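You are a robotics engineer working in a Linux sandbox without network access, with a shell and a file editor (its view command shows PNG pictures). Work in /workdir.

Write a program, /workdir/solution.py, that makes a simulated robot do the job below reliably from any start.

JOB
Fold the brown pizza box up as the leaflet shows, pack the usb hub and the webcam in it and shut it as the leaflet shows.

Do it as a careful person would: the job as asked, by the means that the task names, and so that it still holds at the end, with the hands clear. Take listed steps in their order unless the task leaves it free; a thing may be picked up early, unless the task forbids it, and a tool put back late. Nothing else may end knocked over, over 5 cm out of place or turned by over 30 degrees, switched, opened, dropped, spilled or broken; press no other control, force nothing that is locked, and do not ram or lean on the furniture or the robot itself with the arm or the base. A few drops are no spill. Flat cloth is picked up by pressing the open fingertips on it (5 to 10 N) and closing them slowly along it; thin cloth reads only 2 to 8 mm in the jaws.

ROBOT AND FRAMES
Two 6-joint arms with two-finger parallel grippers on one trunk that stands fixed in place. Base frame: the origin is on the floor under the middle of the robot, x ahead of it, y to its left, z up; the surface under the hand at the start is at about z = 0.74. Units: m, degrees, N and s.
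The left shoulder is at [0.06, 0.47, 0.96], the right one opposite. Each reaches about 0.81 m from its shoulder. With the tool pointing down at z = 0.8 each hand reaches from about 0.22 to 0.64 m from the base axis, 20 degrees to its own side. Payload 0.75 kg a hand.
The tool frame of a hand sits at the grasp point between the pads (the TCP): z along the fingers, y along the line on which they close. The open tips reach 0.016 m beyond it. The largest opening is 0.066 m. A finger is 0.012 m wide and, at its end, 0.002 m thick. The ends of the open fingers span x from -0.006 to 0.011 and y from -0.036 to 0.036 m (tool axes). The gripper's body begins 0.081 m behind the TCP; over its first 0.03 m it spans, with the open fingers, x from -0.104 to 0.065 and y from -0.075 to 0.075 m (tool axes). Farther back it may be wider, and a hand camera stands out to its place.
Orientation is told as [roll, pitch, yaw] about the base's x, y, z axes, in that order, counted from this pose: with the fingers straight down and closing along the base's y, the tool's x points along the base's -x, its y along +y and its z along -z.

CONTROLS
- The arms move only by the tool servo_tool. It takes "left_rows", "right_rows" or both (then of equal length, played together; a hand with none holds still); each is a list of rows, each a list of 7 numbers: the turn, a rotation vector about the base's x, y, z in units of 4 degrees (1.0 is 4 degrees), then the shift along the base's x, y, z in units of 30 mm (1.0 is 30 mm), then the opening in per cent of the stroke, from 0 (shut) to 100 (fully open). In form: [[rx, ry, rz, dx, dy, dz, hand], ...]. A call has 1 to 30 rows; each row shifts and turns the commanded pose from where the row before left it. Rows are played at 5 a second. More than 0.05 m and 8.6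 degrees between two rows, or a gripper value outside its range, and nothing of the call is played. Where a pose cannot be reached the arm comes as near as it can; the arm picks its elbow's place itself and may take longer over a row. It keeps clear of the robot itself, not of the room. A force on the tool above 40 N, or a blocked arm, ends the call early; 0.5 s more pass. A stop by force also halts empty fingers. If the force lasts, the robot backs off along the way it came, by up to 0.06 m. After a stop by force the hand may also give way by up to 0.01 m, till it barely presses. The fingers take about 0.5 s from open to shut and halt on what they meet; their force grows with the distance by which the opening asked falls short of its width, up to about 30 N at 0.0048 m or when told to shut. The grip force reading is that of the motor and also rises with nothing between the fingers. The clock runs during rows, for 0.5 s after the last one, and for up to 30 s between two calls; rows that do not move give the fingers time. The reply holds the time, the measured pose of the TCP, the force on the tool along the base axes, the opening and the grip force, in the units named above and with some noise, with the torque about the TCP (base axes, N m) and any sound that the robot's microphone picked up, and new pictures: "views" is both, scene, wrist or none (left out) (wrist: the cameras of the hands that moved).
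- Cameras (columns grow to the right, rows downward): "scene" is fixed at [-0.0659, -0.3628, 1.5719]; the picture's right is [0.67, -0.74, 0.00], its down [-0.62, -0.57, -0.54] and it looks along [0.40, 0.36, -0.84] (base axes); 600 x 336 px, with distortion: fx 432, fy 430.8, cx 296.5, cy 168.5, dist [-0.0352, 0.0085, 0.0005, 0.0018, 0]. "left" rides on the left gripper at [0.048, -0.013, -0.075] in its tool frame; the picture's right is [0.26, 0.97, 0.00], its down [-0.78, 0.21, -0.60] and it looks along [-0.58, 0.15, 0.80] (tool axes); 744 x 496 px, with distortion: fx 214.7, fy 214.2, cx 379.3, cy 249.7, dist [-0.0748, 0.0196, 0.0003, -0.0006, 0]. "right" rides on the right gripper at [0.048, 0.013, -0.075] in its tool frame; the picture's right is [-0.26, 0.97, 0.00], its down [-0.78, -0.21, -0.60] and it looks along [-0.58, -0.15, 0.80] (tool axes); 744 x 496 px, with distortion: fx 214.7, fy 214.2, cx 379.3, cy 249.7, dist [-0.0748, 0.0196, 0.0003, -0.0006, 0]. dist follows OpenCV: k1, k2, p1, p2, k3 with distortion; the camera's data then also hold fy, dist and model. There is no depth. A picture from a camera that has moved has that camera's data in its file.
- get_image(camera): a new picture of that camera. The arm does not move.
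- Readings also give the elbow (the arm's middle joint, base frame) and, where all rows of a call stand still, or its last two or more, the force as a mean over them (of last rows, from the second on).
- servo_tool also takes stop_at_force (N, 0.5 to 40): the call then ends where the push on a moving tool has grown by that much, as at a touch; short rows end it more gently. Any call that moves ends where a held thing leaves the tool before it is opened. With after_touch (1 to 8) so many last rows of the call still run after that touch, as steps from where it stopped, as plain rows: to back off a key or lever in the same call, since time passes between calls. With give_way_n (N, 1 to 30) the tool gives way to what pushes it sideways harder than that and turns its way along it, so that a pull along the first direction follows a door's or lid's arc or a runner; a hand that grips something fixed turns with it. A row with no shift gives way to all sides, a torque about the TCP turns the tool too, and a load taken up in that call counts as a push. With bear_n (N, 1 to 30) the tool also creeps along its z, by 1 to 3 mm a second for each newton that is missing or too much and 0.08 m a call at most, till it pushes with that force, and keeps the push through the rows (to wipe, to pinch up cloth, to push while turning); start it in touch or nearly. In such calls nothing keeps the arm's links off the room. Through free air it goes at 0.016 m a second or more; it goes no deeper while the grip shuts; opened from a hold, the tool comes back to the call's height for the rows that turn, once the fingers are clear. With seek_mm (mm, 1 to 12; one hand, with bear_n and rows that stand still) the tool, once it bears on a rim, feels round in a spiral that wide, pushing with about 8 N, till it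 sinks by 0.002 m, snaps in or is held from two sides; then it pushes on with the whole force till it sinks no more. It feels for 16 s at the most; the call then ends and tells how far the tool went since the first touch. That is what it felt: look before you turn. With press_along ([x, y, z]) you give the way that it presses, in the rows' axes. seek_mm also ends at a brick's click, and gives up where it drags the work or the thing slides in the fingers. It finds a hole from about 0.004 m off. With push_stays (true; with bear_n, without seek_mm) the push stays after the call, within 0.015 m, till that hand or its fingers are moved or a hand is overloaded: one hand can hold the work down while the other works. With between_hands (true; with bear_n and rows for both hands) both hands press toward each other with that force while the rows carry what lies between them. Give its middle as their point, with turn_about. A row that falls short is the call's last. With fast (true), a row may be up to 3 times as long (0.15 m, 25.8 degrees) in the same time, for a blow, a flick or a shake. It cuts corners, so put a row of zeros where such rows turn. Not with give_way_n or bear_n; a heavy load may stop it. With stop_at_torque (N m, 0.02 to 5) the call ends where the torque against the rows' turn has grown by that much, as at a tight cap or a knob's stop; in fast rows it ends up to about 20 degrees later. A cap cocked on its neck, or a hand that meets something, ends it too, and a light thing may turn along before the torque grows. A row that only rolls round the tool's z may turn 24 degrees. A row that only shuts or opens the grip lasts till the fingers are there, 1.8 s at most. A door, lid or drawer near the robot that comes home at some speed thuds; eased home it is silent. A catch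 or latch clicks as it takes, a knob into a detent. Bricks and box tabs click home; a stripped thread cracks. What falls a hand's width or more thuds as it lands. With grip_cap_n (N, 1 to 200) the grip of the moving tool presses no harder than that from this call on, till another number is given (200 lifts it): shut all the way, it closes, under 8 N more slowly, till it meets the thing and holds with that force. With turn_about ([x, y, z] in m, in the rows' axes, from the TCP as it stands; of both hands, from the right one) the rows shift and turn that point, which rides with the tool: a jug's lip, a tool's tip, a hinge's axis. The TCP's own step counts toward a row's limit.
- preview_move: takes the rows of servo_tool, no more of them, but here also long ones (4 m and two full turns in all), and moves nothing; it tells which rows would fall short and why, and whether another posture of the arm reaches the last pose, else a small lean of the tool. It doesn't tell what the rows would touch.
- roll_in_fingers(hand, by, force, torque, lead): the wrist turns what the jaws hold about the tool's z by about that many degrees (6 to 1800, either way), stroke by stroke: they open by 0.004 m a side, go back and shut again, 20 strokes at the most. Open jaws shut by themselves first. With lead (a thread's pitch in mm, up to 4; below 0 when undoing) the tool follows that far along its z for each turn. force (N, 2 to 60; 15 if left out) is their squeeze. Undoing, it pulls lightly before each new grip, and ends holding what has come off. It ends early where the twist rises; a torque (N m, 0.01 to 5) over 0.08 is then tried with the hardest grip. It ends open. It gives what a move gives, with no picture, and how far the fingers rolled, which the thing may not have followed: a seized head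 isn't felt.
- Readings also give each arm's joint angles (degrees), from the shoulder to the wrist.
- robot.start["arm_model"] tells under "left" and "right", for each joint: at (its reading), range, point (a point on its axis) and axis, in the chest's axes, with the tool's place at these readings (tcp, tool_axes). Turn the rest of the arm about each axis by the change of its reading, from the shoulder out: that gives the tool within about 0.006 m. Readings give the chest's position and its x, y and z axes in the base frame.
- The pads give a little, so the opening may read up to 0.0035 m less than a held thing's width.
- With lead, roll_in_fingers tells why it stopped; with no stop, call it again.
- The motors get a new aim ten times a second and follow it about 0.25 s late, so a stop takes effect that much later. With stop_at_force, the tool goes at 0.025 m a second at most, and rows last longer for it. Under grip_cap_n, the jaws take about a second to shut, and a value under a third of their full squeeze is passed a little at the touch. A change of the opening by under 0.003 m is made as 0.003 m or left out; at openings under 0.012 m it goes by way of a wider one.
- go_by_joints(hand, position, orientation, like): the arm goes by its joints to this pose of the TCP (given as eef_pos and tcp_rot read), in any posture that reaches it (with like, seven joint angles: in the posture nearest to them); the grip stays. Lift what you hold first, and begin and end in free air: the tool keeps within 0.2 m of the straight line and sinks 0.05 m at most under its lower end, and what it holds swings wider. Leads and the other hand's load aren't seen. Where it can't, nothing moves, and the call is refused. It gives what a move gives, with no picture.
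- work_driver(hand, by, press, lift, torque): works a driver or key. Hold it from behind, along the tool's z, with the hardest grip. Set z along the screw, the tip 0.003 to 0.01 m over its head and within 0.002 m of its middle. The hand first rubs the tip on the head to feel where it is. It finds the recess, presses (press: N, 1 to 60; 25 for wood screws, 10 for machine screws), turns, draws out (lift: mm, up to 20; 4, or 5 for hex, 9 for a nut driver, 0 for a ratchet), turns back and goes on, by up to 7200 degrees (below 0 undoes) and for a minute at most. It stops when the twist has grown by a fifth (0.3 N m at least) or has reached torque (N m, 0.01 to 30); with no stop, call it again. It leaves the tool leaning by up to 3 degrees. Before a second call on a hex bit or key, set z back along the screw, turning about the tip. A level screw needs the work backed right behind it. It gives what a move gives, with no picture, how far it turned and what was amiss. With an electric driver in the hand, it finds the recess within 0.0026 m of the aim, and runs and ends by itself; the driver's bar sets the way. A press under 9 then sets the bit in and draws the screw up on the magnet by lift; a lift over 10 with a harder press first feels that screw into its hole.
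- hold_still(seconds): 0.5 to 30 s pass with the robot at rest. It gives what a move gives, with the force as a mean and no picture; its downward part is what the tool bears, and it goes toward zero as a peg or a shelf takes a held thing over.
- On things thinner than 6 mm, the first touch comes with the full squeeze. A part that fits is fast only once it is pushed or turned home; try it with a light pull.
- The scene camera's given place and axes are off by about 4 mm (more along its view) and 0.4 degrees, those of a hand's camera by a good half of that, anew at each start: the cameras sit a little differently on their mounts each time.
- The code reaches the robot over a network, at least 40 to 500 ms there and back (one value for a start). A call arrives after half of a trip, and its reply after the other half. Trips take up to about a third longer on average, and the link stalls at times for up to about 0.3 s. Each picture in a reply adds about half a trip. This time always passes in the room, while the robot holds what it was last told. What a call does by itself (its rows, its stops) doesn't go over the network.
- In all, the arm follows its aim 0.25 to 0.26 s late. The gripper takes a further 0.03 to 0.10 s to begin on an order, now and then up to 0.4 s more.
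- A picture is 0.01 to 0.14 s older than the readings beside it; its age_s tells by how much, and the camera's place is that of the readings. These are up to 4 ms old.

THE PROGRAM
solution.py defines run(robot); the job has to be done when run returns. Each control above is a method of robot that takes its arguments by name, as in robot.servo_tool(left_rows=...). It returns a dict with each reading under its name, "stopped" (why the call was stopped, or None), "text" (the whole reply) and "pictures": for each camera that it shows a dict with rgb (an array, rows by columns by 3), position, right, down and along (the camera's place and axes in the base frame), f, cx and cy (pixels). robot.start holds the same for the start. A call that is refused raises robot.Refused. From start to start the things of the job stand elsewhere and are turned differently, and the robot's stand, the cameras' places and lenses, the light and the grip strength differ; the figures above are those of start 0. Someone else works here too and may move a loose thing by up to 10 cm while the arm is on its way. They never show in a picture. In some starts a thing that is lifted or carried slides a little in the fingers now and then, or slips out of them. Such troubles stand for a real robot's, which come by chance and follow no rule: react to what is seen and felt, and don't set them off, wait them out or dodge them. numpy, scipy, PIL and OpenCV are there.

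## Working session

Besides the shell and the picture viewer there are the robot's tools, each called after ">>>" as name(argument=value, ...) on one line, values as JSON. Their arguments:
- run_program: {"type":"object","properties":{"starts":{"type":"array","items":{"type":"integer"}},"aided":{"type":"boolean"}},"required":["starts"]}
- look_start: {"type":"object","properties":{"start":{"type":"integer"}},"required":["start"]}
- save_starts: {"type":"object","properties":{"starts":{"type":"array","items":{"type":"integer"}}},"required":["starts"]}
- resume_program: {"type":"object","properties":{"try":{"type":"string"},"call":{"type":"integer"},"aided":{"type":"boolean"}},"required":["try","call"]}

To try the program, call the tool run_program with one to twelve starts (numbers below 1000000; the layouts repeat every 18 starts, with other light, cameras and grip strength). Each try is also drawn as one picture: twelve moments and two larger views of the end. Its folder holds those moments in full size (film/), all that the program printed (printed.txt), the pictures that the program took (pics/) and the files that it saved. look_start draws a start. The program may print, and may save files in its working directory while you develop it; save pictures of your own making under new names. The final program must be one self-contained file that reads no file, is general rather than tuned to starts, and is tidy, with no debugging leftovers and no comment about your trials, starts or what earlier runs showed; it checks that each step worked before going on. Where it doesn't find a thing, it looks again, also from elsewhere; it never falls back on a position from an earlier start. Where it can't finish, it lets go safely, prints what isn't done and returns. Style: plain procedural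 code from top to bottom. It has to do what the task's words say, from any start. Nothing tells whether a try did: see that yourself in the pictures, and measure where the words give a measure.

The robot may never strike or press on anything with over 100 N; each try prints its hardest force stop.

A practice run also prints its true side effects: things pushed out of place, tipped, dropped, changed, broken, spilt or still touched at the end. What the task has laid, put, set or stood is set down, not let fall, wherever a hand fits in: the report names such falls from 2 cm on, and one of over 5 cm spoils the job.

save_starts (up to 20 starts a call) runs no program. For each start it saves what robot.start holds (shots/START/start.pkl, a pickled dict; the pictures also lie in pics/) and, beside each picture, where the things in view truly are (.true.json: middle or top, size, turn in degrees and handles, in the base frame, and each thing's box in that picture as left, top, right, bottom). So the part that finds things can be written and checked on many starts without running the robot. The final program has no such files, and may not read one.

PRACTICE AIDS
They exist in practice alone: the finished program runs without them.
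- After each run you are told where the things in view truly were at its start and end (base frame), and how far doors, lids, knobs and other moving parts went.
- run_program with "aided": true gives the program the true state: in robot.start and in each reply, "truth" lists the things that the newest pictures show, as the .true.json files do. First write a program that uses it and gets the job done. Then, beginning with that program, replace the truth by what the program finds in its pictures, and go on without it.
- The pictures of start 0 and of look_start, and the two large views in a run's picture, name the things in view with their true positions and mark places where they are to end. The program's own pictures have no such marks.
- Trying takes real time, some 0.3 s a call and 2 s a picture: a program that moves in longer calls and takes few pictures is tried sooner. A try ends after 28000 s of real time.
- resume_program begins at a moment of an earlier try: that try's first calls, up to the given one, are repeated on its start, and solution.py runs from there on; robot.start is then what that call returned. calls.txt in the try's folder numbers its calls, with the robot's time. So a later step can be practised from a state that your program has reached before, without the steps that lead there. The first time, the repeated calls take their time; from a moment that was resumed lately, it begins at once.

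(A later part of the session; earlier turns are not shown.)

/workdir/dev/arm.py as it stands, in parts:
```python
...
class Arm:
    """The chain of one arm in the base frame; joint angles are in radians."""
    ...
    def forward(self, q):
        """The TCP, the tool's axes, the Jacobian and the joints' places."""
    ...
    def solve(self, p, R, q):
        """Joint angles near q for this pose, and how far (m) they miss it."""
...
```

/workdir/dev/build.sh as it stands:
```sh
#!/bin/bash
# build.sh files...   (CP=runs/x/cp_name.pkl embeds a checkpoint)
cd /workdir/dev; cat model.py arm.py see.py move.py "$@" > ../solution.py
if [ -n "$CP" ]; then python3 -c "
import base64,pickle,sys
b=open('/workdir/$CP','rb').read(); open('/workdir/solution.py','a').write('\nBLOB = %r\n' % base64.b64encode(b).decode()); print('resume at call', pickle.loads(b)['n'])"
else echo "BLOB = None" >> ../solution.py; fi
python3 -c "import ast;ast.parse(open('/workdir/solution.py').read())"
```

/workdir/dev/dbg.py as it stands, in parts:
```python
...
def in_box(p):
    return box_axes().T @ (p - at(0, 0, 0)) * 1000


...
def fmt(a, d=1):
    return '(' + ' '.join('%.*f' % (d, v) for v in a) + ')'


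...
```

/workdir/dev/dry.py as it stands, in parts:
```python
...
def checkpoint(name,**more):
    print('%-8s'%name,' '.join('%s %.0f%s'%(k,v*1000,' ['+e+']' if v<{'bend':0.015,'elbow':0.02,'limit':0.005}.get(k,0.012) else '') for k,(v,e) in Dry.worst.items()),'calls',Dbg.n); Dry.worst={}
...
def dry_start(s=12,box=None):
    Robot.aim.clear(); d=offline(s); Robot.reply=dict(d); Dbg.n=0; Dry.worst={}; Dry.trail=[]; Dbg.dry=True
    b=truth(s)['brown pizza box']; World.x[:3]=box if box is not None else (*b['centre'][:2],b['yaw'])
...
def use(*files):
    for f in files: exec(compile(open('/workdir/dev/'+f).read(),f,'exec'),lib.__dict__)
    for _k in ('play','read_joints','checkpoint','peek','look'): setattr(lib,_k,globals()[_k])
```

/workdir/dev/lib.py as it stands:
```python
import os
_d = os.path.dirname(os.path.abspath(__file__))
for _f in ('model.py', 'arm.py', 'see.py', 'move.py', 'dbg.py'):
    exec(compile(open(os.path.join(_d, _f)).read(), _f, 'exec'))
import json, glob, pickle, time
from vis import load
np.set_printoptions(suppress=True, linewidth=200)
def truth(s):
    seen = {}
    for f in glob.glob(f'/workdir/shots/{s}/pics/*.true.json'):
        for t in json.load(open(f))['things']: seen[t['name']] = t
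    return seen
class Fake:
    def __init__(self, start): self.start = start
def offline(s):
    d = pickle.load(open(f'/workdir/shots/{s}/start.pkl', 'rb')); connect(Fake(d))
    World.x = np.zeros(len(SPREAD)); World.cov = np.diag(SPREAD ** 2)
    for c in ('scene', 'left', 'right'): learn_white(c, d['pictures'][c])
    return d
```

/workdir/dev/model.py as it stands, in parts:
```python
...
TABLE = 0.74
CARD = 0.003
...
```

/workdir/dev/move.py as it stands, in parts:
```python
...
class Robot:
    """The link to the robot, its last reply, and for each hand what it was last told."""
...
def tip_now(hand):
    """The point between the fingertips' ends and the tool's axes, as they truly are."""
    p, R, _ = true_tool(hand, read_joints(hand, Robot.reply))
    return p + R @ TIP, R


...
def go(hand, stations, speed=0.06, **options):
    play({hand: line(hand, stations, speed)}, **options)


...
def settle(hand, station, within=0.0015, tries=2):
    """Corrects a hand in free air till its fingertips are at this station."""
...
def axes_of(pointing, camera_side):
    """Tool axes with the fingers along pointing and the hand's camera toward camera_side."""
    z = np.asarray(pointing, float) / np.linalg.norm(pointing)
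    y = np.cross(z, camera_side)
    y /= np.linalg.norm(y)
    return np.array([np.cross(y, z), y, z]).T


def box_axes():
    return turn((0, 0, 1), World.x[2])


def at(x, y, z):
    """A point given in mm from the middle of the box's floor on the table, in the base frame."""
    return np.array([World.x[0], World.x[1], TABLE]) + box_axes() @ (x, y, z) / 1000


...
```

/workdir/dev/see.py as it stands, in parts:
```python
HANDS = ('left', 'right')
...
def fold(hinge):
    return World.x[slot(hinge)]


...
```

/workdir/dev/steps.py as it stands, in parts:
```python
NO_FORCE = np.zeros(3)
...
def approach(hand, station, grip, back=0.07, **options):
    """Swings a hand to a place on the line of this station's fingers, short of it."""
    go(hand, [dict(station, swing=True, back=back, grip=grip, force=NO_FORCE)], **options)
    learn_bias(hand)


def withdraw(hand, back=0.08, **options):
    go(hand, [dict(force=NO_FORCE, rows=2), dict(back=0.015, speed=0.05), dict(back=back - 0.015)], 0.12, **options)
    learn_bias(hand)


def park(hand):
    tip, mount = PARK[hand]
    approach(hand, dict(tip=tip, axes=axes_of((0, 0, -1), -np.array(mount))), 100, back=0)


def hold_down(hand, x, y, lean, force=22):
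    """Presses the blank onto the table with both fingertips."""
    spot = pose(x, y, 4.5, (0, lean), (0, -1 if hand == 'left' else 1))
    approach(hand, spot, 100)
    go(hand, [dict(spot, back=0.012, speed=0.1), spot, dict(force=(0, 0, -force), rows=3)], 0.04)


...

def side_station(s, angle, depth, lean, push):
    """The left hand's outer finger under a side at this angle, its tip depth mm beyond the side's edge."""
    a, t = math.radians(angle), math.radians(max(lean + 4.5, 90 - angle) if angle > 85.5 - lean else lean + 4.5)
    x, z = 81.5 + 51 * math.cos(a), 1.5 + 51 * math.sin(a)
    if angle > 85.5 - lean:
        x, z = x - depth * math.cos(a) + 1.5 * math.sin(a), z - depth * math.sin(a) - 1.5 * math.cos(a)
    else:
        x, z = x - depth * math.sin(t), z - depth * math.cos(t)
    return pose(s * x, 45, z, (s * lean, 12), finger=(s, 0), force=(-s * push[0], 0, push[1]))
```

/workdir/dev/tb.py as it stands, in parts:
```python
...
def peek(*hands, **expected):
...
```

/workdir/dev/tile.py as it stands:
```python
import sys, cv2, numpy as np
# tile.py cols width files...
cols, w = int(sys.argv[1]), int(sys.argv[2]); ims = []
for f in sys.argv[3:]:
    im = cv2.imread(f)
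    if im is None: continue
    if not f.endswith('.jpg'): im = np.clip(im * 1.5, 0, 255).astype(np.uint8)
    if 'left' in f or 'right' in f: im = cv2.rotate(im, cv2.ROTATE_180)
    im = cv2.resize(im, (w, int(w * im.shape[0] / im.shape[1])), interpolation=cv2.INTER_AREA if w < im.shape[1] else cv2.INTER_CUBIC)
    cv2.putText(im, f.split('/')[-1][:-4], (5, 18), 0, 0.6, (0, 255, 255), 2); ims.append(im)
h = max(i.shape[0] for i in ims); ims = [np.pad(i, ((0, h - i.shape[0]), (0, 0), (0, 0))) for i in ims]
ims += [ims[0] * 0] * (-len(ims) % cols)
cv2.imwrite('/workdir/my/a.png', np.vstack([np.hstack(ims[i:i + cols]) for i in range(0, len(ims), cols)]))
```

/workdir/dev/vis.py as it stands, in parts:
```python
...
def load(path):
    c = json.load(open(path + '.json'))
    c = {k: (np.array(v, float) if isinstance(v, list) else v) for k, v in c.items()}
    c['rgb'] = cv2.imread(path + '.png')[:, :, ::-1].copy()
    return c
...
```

```bash
cd /workdir/dev; python3 - <<'E'
s=open('steps.py').read()
a=s.index("def side_station")
s=s[:a]+'''def straddle(anchor, out, tilt, gap, **more):
    """A station with the inner fingertip at anchor and the hand leaning away from the outer one."""
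    t = math.radians(tilt)
    across = math.cos(t) * out + (0, 0, math.sin(t))
    pointing = math.sin(t) * out - (0, 0, math.cos(t))
    side = np.cross((0, 0, 1), out)
    return dict(tip=anchor + across * gap / 2000, axes=axes_of(pointing, side * np.sign(side @ (-0.6, 1, 0))), **more)


def opening(hand):
    return Robot.reply[hand + '_gripper_width'] * 1000


def inner_tip(hand, out):
    tip, R = tip_now(hand)
    return tip - R[:, 1] * np.sign(R[:, 1] @ out) * opening(hand) / 2000
'''
open('steps.py','w').write(s)
E
cat > t9.py <<'E'

def rest(robot):
    s = 1
    out = box_axes() @ (s, 0, 0)
    anchor = at(s * 71, 0, 3)
    def tell():
        tip, R = tip_now('left'); o = R[:, 1] * np.sign(R[:, 1] @ out)
        print('     inner', fmt(in_box(inner_tip('left', out))), 'outer', fmt(in_box(inner_tip('left', out) + o * opening('left') / 1000)), 'tilt %.1f' % math.degrees(math.asin(o[2])), 'gf', Robot.reply['left_gripper_force'])
    first = straddle(anchor, out, -4, 66)
    approach('left', first, 100, back=0.04, views='wrist'); peek('left')
    anchor = at(s * 71, 0, 3); first = straddle(anchor, out, -4, 66)
    go('left', [dict(first, back=0.01)]); settle('left', dict(first, back=0.01))
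    go('left', [first, dict(force=(0, 0, -12), rows=3), dict(grip=58 / 0.66, rows=2), dict(force=(0, 0, -22), rows=2)], 0.03); tell()
    go('left', [dict(grip=0, rows=3)], grip_cap_n=10); tell()
    for k, top in enumerate((50, 50, 48, 45, 42)):
        anchor = inner_tip('left', out); anchor[2] = TABLE + CARD
        gap = opening('left')
        go('left', [straddle(anchor, out, t, gap) for t in np.linspace(2, top, 9)], 0.12, views='wrist'); peek('left'); tell()
        anchor = inner_tip('left', out); anchor[2] = TABLE + CARD
        go('left', [straddle(anchor, out, top, 66, grip=100, rows=3)] + [straddle(anchor, out, t, 66) for t in np.linspace(top, -2, 9)[1:]], 0.14, views='wrist'); peek('left', **{'side+': 20}); tell()
        gap = min(62, 10 + 53 * math.cos(math.radians(fold('side+'))))
        go('left', [straddle(anchor, out, -2, gap, grip=0, rows=4), dict(rows=2)], views='wrist'); peek('left'); tell()
    checkpoint('b')
E
cat > tmp.py <<'E'
from dry import *
use('steps.py','t9.py'); lib.begin=lambda r:None
dry_start(12,(0.343,0.118,-6)); lib.park('right'); lib.Robot.reply['left_gripper_force']=0
lib.tip_now=lib.aimed_tip; lib.opening=lambda h:55; lib.print=lambda *a:None
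lib.rest(None)
E
python3 tmp.py; cd ..; CP=runs/014_start12/cp_a.pkl dev/build.sh dbg.py tb.py steps.py t9.py
```

```text
b        hands 111 table 29 platform 63 leaflet 8 [l(119 0 2)] body-box 27 bend 30 elbow 61 limit 15 calls 20
resume at call 7
```

>>> resume_program(try="014_start12", call=7, aided=true)

```text
start 12: the program ran to its end; ended at 40 s after 7 calls; force stops 1, the hardest at 40 N; side effects: none; picture: runs/015_start12/film.png
truly, at the start (base frame, m): brown pizza box middle [0.358, 0.087, 0.741], turned -5.0 degrees; usb hub middle [0.35, -0.286, 0.748], turned -26.0 degrees; brown pizza box inside top [0.358, 0.088, 0.743], turned -5.0 degrees; webcam middle [0.286, -0.18, 0.749], turned -42.0 degrees; brown pizza box front wall middle [0.349, -0.02, 0.741], turned to -0.0 degrees (shut 90.0, open 0.0); brown pizza box left side middle [0.251, 0.096, 0.741], turned to -0.0 degrees (shut 90.0, open 0.0); brown pizza box wall top middle [0.346, -0.049, 0.741], turned to -0.0 degrees (shut 90.0, open 0.0); brown pizza box right side middle [0.465, 0.077, 0.741], turned to -0.0 degrees (shut 90.0, open 0.0); brown pizza box left front ear middle [0.242, -0.011, 0.741], turned to -0.0 degrees (shut 90.0, open 0.0); brown pizza box inner wall middle [0.344, -0.077, 0.741], turned to -0.0 degrees (shut 90.0, open 0.0); brown pizza box back wall middle [0.368, 0.194, 0.741], turned to -0.0 degrees (shut 90.0, open 0.0); brown pizza box right front ear middle [0.455, -0.03, 0.741], turned to -0.0 degrees (shut 90.0, open 0.0); brown pizza box left back ear middle [0.261, 0.202, 0.741], turned to 0.0 degrees (shut 90.0, open 0.0); brown pizza box right back ear middle [0.474, 0.184, 0.741], turned to 0.0 degrees (shut 90.0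, open 0.0); hard disk middle [0.405, -0.398, 0.789], turned -90.0 degrees; leaflet middle [0.625, 0.015, 0.873], turned -89.0 degrees
truly, at the end (base frame, m): brown pizza box middle [0.329, 0.121, 0.741], turned -2.0 degrees; usb hub middle [0.35, -0.286, 0.748], turned -26.0 degrees; brown pizza box inside top [0.329, 0.122, 0.743], turned -2.0 degrees; webcam middle [0.286, -0.18, 0.749], turned -42.0 degrees; brown pizza box right side middle [0.436, 0.118, 0.745], turned to 8.4 degrees (shut 90.0, open 0.0); brown pizza box right front ear middle [0.433, 0.01, 0.745], turned to 0.2 degrees (shut 90.0, open 0.0); brown pizza box right back ear middle [0.439, 0.224, 0.745], turned to 0.3 degrees (shut 90.0, open 0.0); brown pizza box front wall middle [0.326, 0.013, 0.742], turned to 0.8 degrees (shut 90.0, open 0.0); brown pizza box back wall middle [0.332, 0.228, 0.742], turned to 0.0 degrees (shut 90.0, open 0.0); brown pizza box wall top middle [0.325, -0.015, 0.742], turned to -0.1 degrees (shut 90.0, open 0.0); brown pizza box inner wall middle [0.325, -0.044, 0.743], turned to -0.1 degrees (shut 90.0, open 0.0); leaflet middle [0.625, 0.015, 0.873], turned -89.0 degrees; brown pizza box right lid wing middle [0.432, 0.33, 0.742], turned to 0.0 degrees (shut 90.0, open 0.0); brown pizza box left side middle [0.222, 0.124, 0.742], turned to 0.3 degrees (shut 90.0, open 0.0); brown pizza box left front ear middle [0.219, 0.016, 0.742], turned to 0.4 degrees (shut 90.0, open 0.0); brown pizza box lid middle [0.335, 0.33, 0.742], turned to -0.0 degrees (shut 90.0, open 0.0)
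truly, parts that move: brown pizza box front wall turns from 90 (shut) to 0 (open) degrees: -0 at the start, -0 to 0.8 on the way, 0.8 at the end; brown pizza box left side turns from 90 (shut) to 0 (open) degrees: -0 at the start, -0 to 0.4 on the way, 0.3 at the end; brown pizza box wall top turns from 90 (shut) to 0 (open) degrees: -0 at the start, -0.1 to -0 on the way, -0.1 at the end; brown pizza box right side turns from 90 (shut) to 0 (open) degrees: -0 at the start, -0 to 8.4 on the way, 8.4 at the end; brown pizza box left front ear turns from 90 (shut) to 0 (open) degrees: -0 at the start, -0 to 0.4 on the way, 0.4 at the end; brown pizza box inner wall turns from 90 (shut) to 0 (open) degrees: -0 at the start, -0.1 to -0 on the way, -0.1 at the end; brown pizza box back wall turns from 90 (shut) to 0 (open) degrees: -0 at the start, -0 to 0.2 on the way, 0 at the end; brown pizza box right front ear turns from 90 (shut) to 0 (open) degrees: -0 at the start, -0 to 0.3 on the way, 0.2 at the end
#8  21.6s l tip (108.5 -0.1 37.1) miss (1.8 -0.1 -3.5) F (-9 9 1) w 66.1 q (43 51 60 3 71 -54) 
  look 7 ['left'] agree 92/360 box (344.2 118.0 -5.8) {} TRUE {'box': (0.343, 0.118, 0.741, -6.0, 0)}
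#9  23.2s l tip (105.1 -2.8 12.8) miss (0.5 -2.6 2.1) F (2 -2 3) w 66.1 q (43 53 62 3 68 -56) 
#10  24.0s l tip (104.9 -0.1 9.8) miss (0.3 0.1 -0.9) F (-2 1 2) w 66.1 q (43 53 62 3 68 -55) 
#11  26.5s l tip (106.5 0.5 1.4) miss (2.6 0.7 0.7) F (-5 4 28) w 58.6 q (43 54 62 2 66 -56) 
     inner (77.3 1.2 3.0) outer (135.8 -0.1 -0.2) tilt -3.1 gf 0.3
#12  33.1s l tip (107.3 1.1 1.3) miss (3.4 1.2 0.6) F (7 -6 31) w 53.1 q (43 54 63 2 66 -56) 
     inner (80.8 1.8 2.6) outer (133.8 0.4 -0.1) tilt -2.9 gf 8.9
#13  36.4s l tip (73.2 3.7 3.8) miss (-24.7 2.0 -19.5) F (2 -1 23) w 0.0 q (58 40 107 -85 31 39) 
  look 8 ['left'] agree 24/265 box (339.1 118.3 -2.2) {'side+': 8} TRUE {'box': (0.339, 0.118, 0.741, -2.0, 0), 'side+': 8.4}
     inner (78.0 -1.8 3.8) outer (78.0 -1.8 3.8) tilt 42.3 gf 0.2
#14  39.9s l tip (102.0 0.8 1.9) miss (-8.9 4.8 0.1) F (-5 4 5) w 65.5 q (43 52 66 1 65 -55) stops so far: 1, the hardest at 40 N stopped in row 11 (left hand): the force on the tool passed its limit at 40 N (the readings are from after the stop); the commanded pose is now the measured one
TROUBLE a move was cut short: stopped in row 11 (left hand): the force on the tool passed its limit at 40 N (the readings are from after the stop); the commanded pose is now the measured one
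```

```bash
cd /workdir; cat runs/010*/printed.txt | cut -c1-220; python3 dev/tile.py 2 900 runs/015_start12/v007_left.jpg runs/015_start12/v008_left.jpg
```

```text
#3   9.8s l tip (101.8 -2.7 9.7) miss (-0.1 -2.7 -1.0) F (-13 12 2) w 66.1 q (44 61 46 3 76 -53) 
     inner (68.8 -2.6 11.9) outer (134.8 -2.8 7.4) tilt -4.0 gf 0.1
  look 6 ['left'] agree 75/339 box (358.9 84.4 -5.3) {} TRUE {'box': (0.358, 0.087, 0.741, -5.0, 0)}
#4  11.0s l tip (102.6 0.4 7.0) miss (0.6 0.2 -3.7) F (14 -14 -5) w 66.1 q (44 60 47 3 75 -53) 
#5  11.9s l tip (102.0 1.3 10.2) miss (-0.0 1.1 -0.5) F (14 -13 -4) w 66.1 q (44 60 48 3 75 -53) 
#6  14.5s l tip (104.8 1.2 -0.1) miss (2.9 1.0 -0.8) F (4 -5 27) w 58.0 q (44 61 48 2 73 -53) 
     inner (75.9 1.5 1.3) outer (133.8 0.8 -1.5) tilt -2.7 gf 0.8
  look 7 ['left'] agree 70/328 box (358.8 84.2 -5.3) {} TRUE {'box': (0.358, 0.087, 0.741, -5.0, 0)}
#7  20.7s l tip (104.6 1.7 0.0) miss (2.5 1.2 -0.8) F (8 -8 27) w 54.5 q (44 61 48 2 73 -53) 
     inner (77.4 2.0 1.3) outer (131.8 1.4 -1.3) tilt -2.7 gf 9.2
  look 8 ['left'] agree 69/329 box (360.0 84.1 -5.2) {} TRUE {'box': (0.359, 0.087, 0.741, -5.0, 0)}
#8  22.6s l tip (90.1 7.4 13.0) miss (-8.6 7.0 -2.1) F (11 -7 17) w 52.2 q (51 44 83 -24 38 -26) 
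     inner (66.0 6.2 3.1) outer (114.2 8.6 22.8) tilt 22.2 gf 8.9
  look 9 ['left'] agree 81/277 box (349.0 87.5 -2.1) {'side+': 26} TRUE {'box': (0.349, 0.088, 0.741, -2.0, 0), 'side+': 26.4}
#9  24.5s l tip (98.0 0.4 18.8) miss (-6.7 8.3 -3.3) F (13 -10 21) w 49.3 q (56 41 95 -63 31 16) 
     inner (78.7 -0.3 3.5) outer (117.3 1.1 34.1) tilt 38.4 gf 7.6
  look 10 ['left'] agree 83/248 box (348.3 87.0 -1.8) {'side+': 42} TRUE {'box': (0.348, 0.088, 0.741, -1.0, 0), 'side+': 41.6}
#10  28.3s l tip (120.4 -9.2 13.3) miss (-0.2 -0.6 5.3) F (-10 11 2) w 66.1 q (45 58 51 0 70 -52) 
     inner (87.4 -7.1 13.0) outer (153.3 -11.4 13.6) tilt 0.6 gf 0.0
  look 11 ['left'] agree 71/314 box (346.0 87.4 -2.1) {'front': 1, 'side+': 16} TRUE {'box': (0.344, 0.088, 0.741, -2.0, 0), 'side+': 16.1}
== checkpoint b at call 10
```

View /workdir/my/a.png

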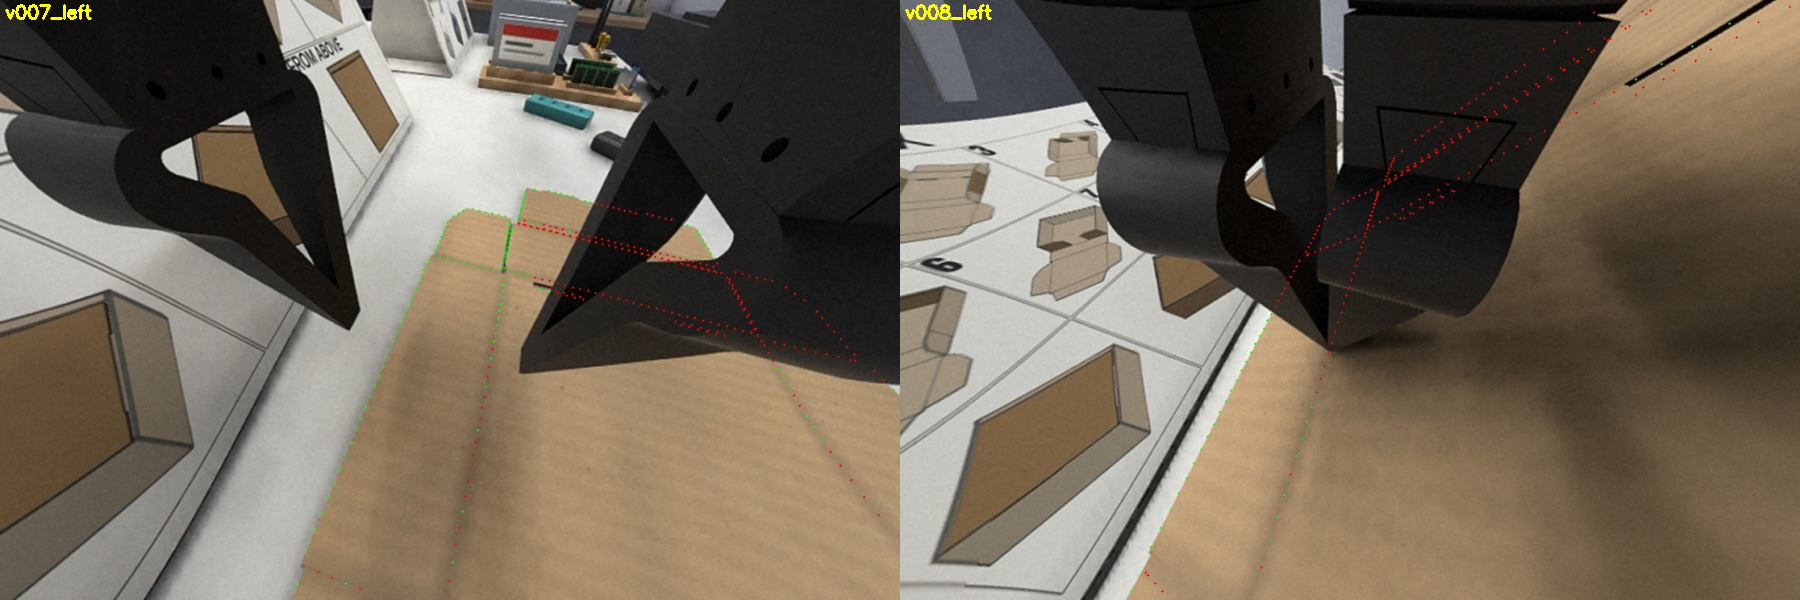

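```bash
cd /workdir/dev; cat > t9.py <<'E'

def rest(robot):
    hold_down('left', 0, 40, 0, 16)
    for cap in (4, 6, 8, 10, 13):
        go('left', [dict(grip=(opening('left') - 6) / 0.66, rows=8)], grip_cap_n=cap); print('   cap', cap, Robot.reply['left_gripper_force'])
    withdraw('left', 0.03, grip_cap_n=8)
    s = 1
    out = box_axes() @ (s, 0, 0)
    def tell():
        tip, R = tip_now('left'); o = R[:, 1] * np.sign(R[:, 1] @ out)
        print('     inner', fmt(in_box(inner_tip('left', out))), 'outer', fmt(in_box(inner_tip('left', out) + o * opening('left') / 1000)), 'tilt %.1f' % math.degrees(math.asin(o[2])), 'gf', Robot.reply['left_gripper_force'])
    for k, top in enumerate((40, 50, 50, 46)):
        anchor = at(s * 69, 30, 3)
        approach('left', straddle(anchor, out, -2, 66), 100, back=0.05 + 0.01 * k, views='wrist'); peek('left')
        anchor = at(s * 69, 30, 3); first = straddle(anchor, out, -2, 66)
        if k == 0:
            go('left', [dict(first, back=0.01)]); settle('left', dict(first, back=0.01))
        gap = min(62, 10 + 53 * math.cos(math.radians(fold('side+'))))
        go('left', [first, dict(force=(0, 0, -17), rows=3)], 0.03); tell()
        go('left', [dict(straddle(anchor, out, -2, gap), grip=(46 if k == 0 else 1) / 0.66, rows=5), dict(rows=3)], views='wrist'); peek('left'); tell()
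        anchor = inner_tip('left', out); anchor[2] = TABLE + CARD
        gap = opening('left')
        go('left', [straddle(anchor, out, t, gap) for t in np.linspace(2, top, 9)], 0.12, views='wrist'); peek('left'); tell()
        anchor = inner_tip('left', out); anchor[2] = TABLE + CARD
        go('left', [dict(force=NO_FORCE, rows=2), straddle(anchor + (0, 0, 0.004), out, top, 66, grip=100, rows=4)] + [straddle(anchor + (0, 0, 0.008), out, t, 66) for t in np.linspace(top, -2, 5)[1:]], 0.14)
    peek('left')
    checkpoint('b')
E
cd ..; CP=runs/014_start12/cp_a.pkl dev/build.sh dbg.py tb.py steps.py t9.py
```

```text
resume at call 7
```

>>> resume_program(try="014_start12", call=7, aided=true)

```text
start 12: the program ran to its end; ended at 97 s after 32 calls; force stops 0; side effects: none; picture: runs/016_start12/film.png
truly, at the start (base frame, m): brown pizza box middle [0.358, 0.087, 0.741], turned -5.0 degrees; usb hub middle [0.35, -0.286, 0.748], turned -26.0 degrees; brown pizza box inside top [0.358, 0.088, 0.743], turned -5.0 degrees; webcam middle [0.286, -0.18, 0.749], turned -42.0 degrees; brown pizza box front wall middle [0.349, -0.02, 0.741], turned to -0.0 degrees (shut 90.0, open 0.0); brown pizza box left side middle [0.251, 0.096, 0.741], turned to -0.0 degrees (shut 90.0, open 0.0); brown pizza box wall top middle [0.346, -0.049, 0.741], turned to -0.0 degrees (shut 90.0, open 0.0); brown pizza box right side middle [0.465, 0.077, 0.741], turned to -0.0 degrees (shut 90.0, open 0.0); brown pizza box left front ear middle [0.242, -0.011, 0.741], turned to -0.0 degrees (shut 90.0, open 0.0); brown pizza box inner wall middle [0.344, -0.077, 0.741], turned to -0.0 degrees (shut 90.0, open 0.0); brown pizza box back wall middle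 [0.368, 0.194, 0.741], turned to -0.0 degrees (shut 90.0, open 0.0); brown pizza box right front ear middle [0.455, -0.03, 0.741], turned to -0.0 degrees (shut 90.0, open 0.0); brown pizza box left back ear middle [0.261, 0.202, 0.741], turned to 0.0 degrees (shut 90.0, open 0.0); brown pizza box right back ear middle [0.474, 0.184, 0.741], turned to 0.0 degrees (shut 90.0, open 0.0); hard disk middle [0.405, -0.398, 0.789], turned -90.0 degrees; leaflet middle [0.625, 0.015, 0.873], turned -89.0 degrees
truly, at the end (base frame, m): brown pizza box middle [0.282, 0.13, 0.742], turned -3.0 degrees; usb hub middle [0.35, -0.286, 0.748], turned -26.0 degrees; brown pizza box inside top [0.282, 0.132, 0.743], turned -3.0 degrees; webcam middle [0.286, -0.18, 0.749], turned -42.0 degrees; brown pizza box right side middle [0.372, 0.126, 0.765], turned to 69.2 degrees (shut 90.0, open 0.0); brown pizza box right back ear middle [0.377, 0.232, 0.765], turned to -0.7 degrees (shut 90.0, open 0.0); brown pizza box right front ear middle [0.367, 0.018, 0.765], turned to -0.7 degrees (shut 90.0, open 0.0); brown pizza box back wall middle [0.287, 0.237, 0.742], turned to -0.0 degrees (shut 90.0, open 0.0); brown pizza box front wall middle [0.276, 0.023, 0.742], turned to 0.3 degrees (shut 90.0, open 0.0); brown pizza box right lid wing middle [0.388, 0.338, 0.742], turned to 0.0 degrees (shut 90.0, open 0.0); brown pizza box wall top middle [0.275, -0.006, 0.742], turned to -0.1 degrees (shut 90.0, open 0.0); brown pizza box lid middle [0.292, 0.339, 0.741], turned to 0.0 degrees (shut 90.0, open 0.0); brown pizza box left side middle [0.174, 0.135, 0.742], turned to 0.4 degrees (shut 90.0, open 0.0); brown pizza box inner wall middle [0.274, -0.034, 0.742], turned to -0.0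 degrees (shut 90.0, open 0.0); brown pizza box left back ear middle [0.18, 0.242, 0.742], turned to 0.3 degrees (shut 90.0, open 0.0); hard disk middle [0.405, -0.398, 0.789], turned -90.0 degrees
truly, parts that move: brown pizza box front wall turns from 90 (shut) to 0 (open) degrees: -0 at the start, -0 to 0.4 on the way, 0.3 at the end; brown pizza box left side turns from 90 (shut) to 0 (open) degrees: -0 at the start, -0 to 0.4 on the way, 0.4 at the end; brown pizza box wall top turns from 90 (shut) to 0 (open) degrees: -0 at the start, -0.1 to -0 on the way, -0.1 at the end; brown pizza box right side turns from 90 (shut) to 0 (open) degrees: -0 at the start, -0 to 134.8 on the way, 69.2 at the end; brown pizza box left front ear turns from 90 (shut) to 0 (open) degrees: -0 at the start, -0 to 0.4 on the way, 0.3 at the end; brown pizza box inner wall turns from 90 (shut) to 0 (open) degrees: -0 at the start, -0 to -0 on the way, -0 at the end; brown pizza box back wall turns from 90 (shut) to 0 (open) degrees: -0 at the start, -0 to 0.2 on the way, -0 at the end; brown pizza box right front ear turns from 90 (shut) to 0 (open) degrees: -0 at the start, -0.7 to 0.4 on the way, -0.7 at the end
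.7 gf 4.8
#28  69.2s l tip (100.9 32.9 13.2) miss (-0.7 2.8 3.3) F (-8 6 2) w 65.8 q (41 43 81 2 57 -57) 
#29  70.3s l tip (104.2 30.0 70.9) miss (-0.1 2.4 -0.9) F (0 0 -4) w 65.8 q (41 38 77 2 66 -56) 
  look 13 ['left'] agree 133/440 box (317.0 121.2 -2.5) {'side+': 26} TRUE {'box': (0.317, 0.121, 0.741, -2.0, 0), 'side+': 26.1}
#30  74.1s l tip (101.0 27.5 2.0) miss (-0.9 -0.4 0.2) F (5 -4 21) w 65.5 q (42 44 81 2 55 -56) 
     inner (68.3 29.6 3.0) outer (133.6 25.4 1.0) tilt -1.7 gf 0.0
#31  76.3s l tip (96.0 28.0 2.2) miss (-1.7 -0.2 0.2) F (9 -8 10) w 54.5 q (43 44 83 2 55 -56) 
  look 14 ['left'] agree 94/383 box (317.5 120.5 -2.6) {'side+': 27} TRUE {'box': (0.317, 0.121, 0.741, -2.0, 0), 'side+': 27.0}
     inner (68.3 30.8 3.1) outer (122.7 27.3 1.5) tilt -1.7 gf 6.1
#32  79.1s l tip (73.7 31.3 16.6) miss (-12.0 1.6 -7.3) F (8 -2 19) w 33.3 q (59 34 118 -97 32 53) 
  look 15 ['left'] agree 39/290 box (308.4 124.1 -1.7) {'side+': 96} TRUE {'box': (0.308, 0.124, 0.741, -1.0, 0), 'side+': 95.8}
     inner (71.3 27.0 4.5) outer (95.3 27.0 27.6) tilt 44.0 gf 0.0
#33  82.7s l tip (105.4 24.6 13.6) miss (1.2 0.2 3.7) F (-6 7 1) w 66.1 q (42 42 83 2 56 -56) 
#34  83.9s l tip (106.4 26.2 83.5) miss (1.8 -1.2 1.7) F (-0 -1 -5) w 66.1 q (42 35 81 2 66 -56) 
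  look 16 ['left'] agree 123/444 box (300.3 125.1 -2.2) {'front': 1, 'side+': 54} TRUE {'box': (0.301, 0.125, 0.741, -2.0, 0), 'side+': 53.2}
#35  88.2s l tip (98.2 29.4 1.7) miss (-3.7 1.7 -0.2) F (8 -6 22) w 65.8 q (43 41 87 2 53 -55) 
     inner (65.4 31.6 2.9) outer (131.0 27.3 0.5) tilt -2.1 gf 0.0
#36  90.6s l tip (82.0 31.1 1.9) miss (-7.6 2.5 -0.3) F (2 -3 14) w 33.9 q (44 40 91 3 51 -54) 
  look 17 ['left'] agree 77/403 box (300.1 124.5 -2.2) {'side+': 63} TRUE {'box': (0.3, 0.125, 0.741, -2.0, 0), 'side+': 63.1}
     inner (65.2 33.0 2.7) outer (99.0 30.7 1.2) tilt -2.5 gf 2.9
#37  93.3s l tip (63.1 36.1 8.2) miss (-13.8 3.8 -6.9) F (8 -5 18) w 3.8 q (61 32 121 -92 30 51) 
  look 18 ['left'] agree 1/323 box (292.1 130.0 -2.0) {'side+': 135, 'fear+': -1} TRUE {'box': (0.292, 0.13, 0.741, -2.0, 0), 'side+': 134.8, 'fear+': -0.6}
     inner (69.9 30.6 6.9) outer (72.9 30.5 9.4) tilt 40.0 gf 7.3
#38  97.0s l tip (100.2 29.1 12.6) miss (-2.6 0.9 2.7) F (-7 6 1) w 66.1 q (43 39 90 2 52 -56) 
  look 19 ['left'] agree 85/391 box (281.6 129.5 -2.9) {'side+': 69, 'fear+': -1, 'bear+': -1} TRUE {'box': (0.282, 0.13, 0.742, -3.0, 0), 'side+': 69.2, 'bear+': -0.7, 'fear+': -0.7}
== checkpoint b at call 39
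```

```bash
cd /workdir; cut -c1-190 runs/016*/printed.txt | head -42
```

```text
#8  20.6s l tip (1.4 36.6 74.6) miss (1.4 -3.4 0.1) F (-5 6 0) w 66.1 q (48 26 99 1 54 -49) 
#9  22.8s l tip (-3.2 42.0 2.6) miss (-3.2 2.0 -1.9) F (1 -2 19) w 66.1 q (48 34 102 1 44 -50) 
#10  25.3s l tip (-3.5 42.1 2.6) miss (-3.5 2.1 -1.9) F (1 -4 20) w 62.9 q (48 34 102 1 44 -50) 
   cap 4 5.7
#11  32.3s l tip (-3.5 42.1 2.6) miss (-3.5 2.1 -1.9) F (1 -2 18) w 62.6 q (48 34 102 1 44 -50) 
   cap 6 5.0
#12  34.5s l tip (-3.5 42.2 2.6) miss (-3.5 2.2 -1.9) F (2 -3 19) w 62.6 q (48 34 102 1 44 -50) 
   cap 8 5.1
#13  36.7s l tip (-3.6 42.2 2.6) miss (-3.6 2.2 -1.9) F (2 -2 20) w 61.5 q (48 34 102 1 44 -50) 
   cap 10 8.8
#14  39.3s l tip (-3.9 42.0 2.6) miss (-3.8 2.0 -1.9) F (0 -4 20) w 57.4 q (48 34 102 0 44 -50) 
   cap 13 6.1
#15  40.9s l tip (-1.4 42.5 34.4) miss (-1.3 2.5 -0.1) F (-1 -0 -6) w 55.7 q (48 30 101 1 48 -50) 
#16  42.5s l tip (104.5 30.8 49.7) miss (0.7 0.8 -2.1) F (-9 8 2) w 65.8 q (41 44 70 1 67 -55) 
  look 7 ['left'] agree 114/415 box (343.8 118.0 -5.9) {} TRUE {'box': (0.343, 0.118, 0.741, -6.0, 0)}
#17  44.2s l tip (103.0 28.4 13.5) miss (0.7 -1.5 1.7) F (2 -1 4) w 65.8 q (41 48 72 2 62 -57) 
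#18  45.0s l tip (102.1 30.1 10.0) miss (-0.2 0.2 -1.9) F (4 -3 1) w 65.8 q (41 48 72 2 61 -57) 
#19  46.0s l tip (100.4 31.5 10.4) miss (-2.0 1.6 -1.4) F (-4 4 -1) w 65.8 q (41 48 72 2 62 -57) 
#20  47.5s l tip (101.6 29.0 1.1) miss (-0.3 -0.9 -0.8) F (2 -2 24) w 66.1 q (41 49 72 2 60 -57) 
     inner (68.6 29.2 2.3) outer (134.7 28.9 -0.2) tilt -2.2 gf 0.8
#21  49.8s l tip (99.4 29.3 1.2) miss (-0.6 -0.6 -0.7) F (8 -7 13) w 61.2 q (41 48 73 2 60 -57) 
  look 8 ['left'] agree 91/374 box (343.9 117.4 -5.9) {} TRUE {'box': (0.343, 0.118, 0.741, -6.0, 0), 'side+': 0.8}
     inner (68.7 30.1 2.5) outer (129.8 30.0 0.2) tilt -2.1 gf 4.9
#22  52.6s l tip (82.3 31.5 18.4) miss (-9.8 1.5 -4.2) F (8 -6 10) w 48.1 q (52 34 108 -71 25 21) 
  look 9 ['left'] agree 95/306 box (342.5 117.5 -4.8) {'side+': 4} TRUE {'box': (0.339, 0.119, 0.741, -4.0, 0), 'side+': 4.4}
     inner (67.5 29.9 4.7) outer (106.3 31.8 33.0) tilt 36.0 gf 0.0
#23  56.2s l tip (101.7 28.4 11.9) miss (1.3 -0.7 2.0) F (-9 7 2) w 66.1 q (41 47 73 2 61 -57) 
#24  57.2s l tip (105.5 26.3 61.8) miss (1.4 -2.9 -0.0) F (-1 -0 -5) w 66.1 q (41 43 70 2 68 -57) 
  look 10 ['left'] agree 116/416 box (335.3 119.5 -4.8) {'side+': 4, 'side-': 1} TRUE {'box': (0.335, 0.119, 0.741, -5.0, 0), 'side+': 4.4}
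#25  60.8s l tip (100.5 32.3 1.7) miss (-1.4 3.0 -0.2) F (-0 0 24) w 65.8 q (41 47 76 2 58 -56) 
     inner (67.6 32.8 2.7) outer (133.4 31.7 0.6) tilt -1.8 gf 0.0
#26  63.0s l tip (98.9 32.4 1.6) miss (-1.1 3.1 -0.4) F (9 -6 12) w 61.8 q (41 47 77 2 58 -56) 
  look 11 ['left'] agree 98/382 box (335.3 118.6 -4.8) {'side+': 5} TRUE {'box': (0.335, 0.119, 0.741, -5.0, 0), 'side+': 4.9}
     inner (67.9 34.1 2.7) outer (129.6 33.2 0.8) tilt -1.8 gf 6.3
#27  65.5s l tip (77.4 37.4 24.2) miss (-10.3 3.7 -2.5) F (8 -4 23) w 54.5 q (56 33 116 -95 30 49) 
  look 12 ['left'] agree 105/294 box (324.6 121.2 -2.1) {'side+': 58} TRUE {'box': (0.324, 0.122, 0.741, -2.0, 0), 'side+': 58.0}
     inner (68.7 32.4 4.2) outer (108.1 33.2 41.9) tilt 43.7 gf 4.8
#28  69.2s l tip (100.9 32.9 13.2) miss (-0.7 2.8 3.3) F (-8 6 2) w 65.8 q (41 43 81 2 57 -57) 
#29  70.3s l tip (104.2 30.0 70.9) miss (-0.1 2.4 -0.9) F (0 0 -4) w 65.8 q (41 38 77 2 66 -56) 
  look 13 ['left'] agree 133/440 box (317.0 121.2 -2.5) {'side+': 26} TRUE {'box': (0.317, 0.121, 0.741, -2.0, 0), 'side+': 26.1}
#30  74.1s l tip (101.0 27.5 2.0) miss (-0.9 -0.4 0.2) F (5 -4 21) w 65.5 q (42 44 81 2 55 -56) 
     inner (68.3 29.6 3.0) outer (133.6 25.4 1.0) tilt -1.7 gf 0.0
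```

```bash
cd /workdir/dev; cat > stiff.py <<'E'
from lib import *
import sys
rows=[]
for run in sys.argv[1:]:
    d=pickle.load(open(glob.glob(f'/workdir/runs/{run}_*/log.pkl')[0],'rb')); st=pickle.load(open('/workdir/shots/%s/start.pkl'%glob.glob(f'/workdir/runs/{run}_*')[0].split('start')[1],'rb'))
    arms={h:Arm(st,h) for h in HANDS}
    for e in d['log']:
        if e['kind']!='move' or e['reply']['stopped']: continue
        for h,v in e['hands'].items():
            qc,_=arms[h].solve(*v['command'],v['aim']); J=arms[h].forward(v['q'])[2]; r=e['reply']
            tau=J.T@np.r_[r[h+'_contact_force'],r[h+'_moment']]
            rows.append((np.degrees(qc-v['q']),tau,np.degrees(v['q']-v['aim']),v['way'],J[:3].T@v['force'],np.degrees(v['bias']),np.degrees(v['q'])))
A=np.array(rows)
for j in range(6):
    x,y=A[:,0,j],A[:,1,j]; k=np.polyfit(x,y,1); print(j,'K %.1f Nm/rad'%(-k[0]*57.3),'off %.2f'%k[1],'res %.2f'%np.std(y-np.polyval(k,x)),'range',x.min().round(1),x.max().round(1))
for r in A[-24:]: print('lag',fmt(r[0]),'err',fmt(r[2]),'way',fmt(r[3],0),'load',fmt(r[4]),'bias',fmt(r[5]))
E
python3 stiff.py 014 016
```

```text
0 K 73.5 Nm/rad off 0.68 res 0.39 range 0.1 3.7
1 K 164.7 Nm/rad off -2.11 res 2.52 range -2.0 4.2
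2 K 250.6 Nm/rad off 1.88 res 2.66 range -0.8 2.0
3 K 12.5 Nm/rad off -0.33 res 0.52 range -3.3 0.2
4 K -15.8 Nm/rad off 0.42 res 1.54 range -2.9 1.2
5 K 0.2 Nm/rad off 0.02 res 0.08 range -0.3 5.0
lag (0.6 -0.9 -0.1 -1.8 -1.5 2.1) err (-0.1 -0.4 0.8 -0.0 -0.5 -1.1) way (-0 -1 -1 -1 1 -1) load (0.0 0.0 0.0 0.0 0.0 0.0) bias (-0.5 0.6 -1.0 1.6 2.3 -1.2)
lag (0.4 0.1 0.3 -0.9 -1.8 0.6) err (0.1 0.5 -0.5 -0.5 0.4 1.4) way (-1 1 -1 1 1 -1) load (0.0 0.0 0.0 0.0 0.0 0.0) bias (-0.6 0.2 -0.1 1.6 1.7 -2.3)
lag (0.3 0.0 1.4 -1.1 -2.7 0.8) err (0.0 0.0 -0.4 0.2 0.4 -0.2) way (-1 1 1 1 -1 -1) load (0.0 0.0 0.0 0.0 0.0 0.0) bias (-0.5 0.7 -0.7 1.1 2.1 -0.8)
lag (0.3 -0.2 1.2 -1.3 -2.2 0.8) err (0.0 0.1 0.3 -0.1 -0.5 0.3) way (-1 1 1 -0 -1 0) load (0.0 0.0 0.0 0.0 0.0 0.0) bias (-0.5 0.7 -1.1 1.3 2.5 -1.0)
lag (0.3 -0.6 0.3 -1.1 -1.9 0.8) err (0.0 0.0 0.3 -0.1 0.2 -0.3) way (-1 0 -1 0 1 -1) load (0.0 0.0 0.0 0.0 0.0 0.0) bias (-0.5 0.8 -0.8 1.2 2.0 -0.7)
lag (0.4 2.0 1.5 -1.8 -2.5 1.5) err (-0.0 0.1 -0.0 0.4 -0.1 -0.3) way (-1 1 -1 1 -1 1) load (0.0 8.8 4.3 -0.1 -0.1 0.0) bias (-0.5 0.8 -0.6 1.1 2.2 -1.0)
lag (0.5 0.6 2.0 -1.8 -2.4 1.5) err (-0.0 0.0 0.1 0.4 -0.2 -0.2) way (-0 -1 1 1 -1 1) load (0.0 8.8 4.3 -0.1 -0.1 0.0) bias (-0.5 0.8 -0.6 1.1 2.2 -1.0)
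lag (1.9 2.3 0.9 -3.3 1.0 5.0) err (-1.3 -1.4 1.3 6.6 -4.3 -3.7) way (1 -1 1 -1 1 1) load (0.0 8.3 4.6 0.8 -0.5 -0.0) bias (-0.5 0.8 -0.6 1.1 2.2 -1.0)
lag (0.4 0.1 0.4 -1.2 -2.0 1.0) err (-0.1 -0.1 -0.2 0.3 0.1 -0.1) way (-1 1 -1 1 1 -1) load (0.0 0.0 0.0 0.0 0.0 0.0) bias (-0.5 0.8 -0.6 1.1 2.2 -1.0)
lag (0.3 -2.0 1.1 -1.4 -2.2 1.1) err (0.0 0.5 -0.9 0.3 0.3 -0.2) way (-1 -1 -1 0 1 -1) load (0.0 0.0 0.0 0.0 0.0 0.0) bias (-0.5 0.8 -0.6 1.1 2.2 -1.0)
lag (0.7 2.2 1.8 -1.7 -2.1 1.1) err (-0.1 -0.6 1.2 -0.2 -0.7 0.4) way (1 1 1 -1 -1 1) load (0.0 8.6 4.2 -0.1 -0.1 0.0) bias (-0.4 1.3 -1.4 1.4 2.4 -1.3)
lag (0.6 0.6 2.0 -1.6 -2.2 1.0) err (-0.1 -0.4 1.0 -0.3 -0.6 0.4) way (1 -1 1 -1 -1 1) load (0.0 8.6 4.2 -0.1 -0.1 0.0) bias (-0.4 1.3 -1.4 1.4 2.4 -1.3)
lag (2.1 4.2 1.4 -1.6 1.0 3.3) err (-1.5 -2.7 1.6 4.7 -6.3 -1.8) way (1 1 1 -1 1 1) load (0.0 7.9 4.3 0.9 -1.6 -0.0) bias (-0.4 1.3 -1.4 1.4 2.4 -1.3)
lag (0.5 0.5 -0.3 -1.3 -1.4 1.2) err (-0.2 -1.1 1.3 0.0 -0.8 -0.2) way (-1 1 -1 1 1 -1) load (0.0 0.0 0.0 0.0 0.0 0.0) bias (-0.4 1.3 -1.4 1.4 2.4 -1.3)
lag (0.5 -1.8 0.5 -1.6 -1.9 1.3) err (-0.3 -0.2 0.5 0.2 -0.3 0.1) way (-1 -1 -1 -0 1 1) load (0.0 0.0 0.0 0.0 0.0 0.0) bias (-0.4 1.3 -1.4 1.4 2.4 -1.3)
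lag (0.7 2.0 1.9 -1.8 -1.9 1.3) err (0.2 -0.3 0.5 -0.1 -0.5 0.1) way (1 1 1 0 -1 1) load (0.0 8.4 4.1 -0.1 -0.1 0.0) bias (-0.7 1.1 -0.9 1.6 2.1 -1.1)
lag (0.6 0.6 1.8 -1.6 -2.0 1.1) err (0.3 -0.3 0.6 -0.3 -0.5 0.2) way (1 -1 1 1 -1 1) load (0.0 8.3 4.0 -0.1 -0.1 0.0) bias (-0.7 1.1 -0.9 1.6 2.1 -1.1)
lag (2.0 3.5 1.1 -0.8 1.2 2.5) err (-1.1 -1.9 1.3 3.7 -6.3 -1.1) way (1 1 1 -1 1 1) load (0.0 7.7 4.0 0.9 -1.8 -0.0) bias (-0.7 1.1 -0.9 1.6 2.1 -1.1)
lag (0.7 0.3 0.2 -1.4 -1.6 1.6) err (-0.1 -0.6 0.4 0.0 -0.3 -0.7) way (-1 1 -1 1 1 -1) load (0.0 0.0 0.0 0.0 0.0 0.0) bias (-0.7 1.1 -0.9 1.6 2.1 -1.1)
lag (0.5 -1.9 1.0 -1.4 -2.1 1.1) err (0.1 0.1 -0.5 -0.3 0.2 -0.2) way (-1 -1 -1 -0 1 -1) load (0.0 0.0 0.0 0.0 0.0 0.0) bias (-0.7 1.1 -0.9 1.6 2.1 -1.1)
lag (0.7 2.2 1.6 -1.8 -2.0 1.5) err (0.0 -0.6 1.2 0.3 -0.7 0.0) way (1 1 1 1 -1 1) load (0.0 8.0 3.9 -0.1 -0.1 0.0) bias (-0.6 1.2 -1.4 1.3 2.3 -1.3)
lag (0.5 0.9 1.1 -1.9 -2.2 1.5) err (0.3 -0.8 1.7 0.4 -0.5 -0.0) way (1 -1 1 1 -1 1) load (0.0 7.8 3.8 -0.1 -0.1 0.0) bias (-0.6 1.2 -1.4 1.3 2.3 -1.3)
lag (1.8 3.4 1.3 -1.8 0.9 3.9) err (-1.1 -1.9 1.5 4.5 -5.9 -2.4) way (1 1 1 -1 1 1) load (0.0 7.2 3.7 0.8 -1.6 -0.0) bias (-0.6 1.2 -1.4 1.3 2.3 -1.3)
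lag (0.5 0.6 -0.2 -1.5 -1.3 1.4) err (0.0 -1.0 1.3 0.3 -0.7 -0.3) way (-1 1 -1 1 1 -1) load (0.0 0.0 0.0 0.0 0.0 0.0) bias (-0.6 1.2 -1.4 1.3 2.3 -1.3)
```

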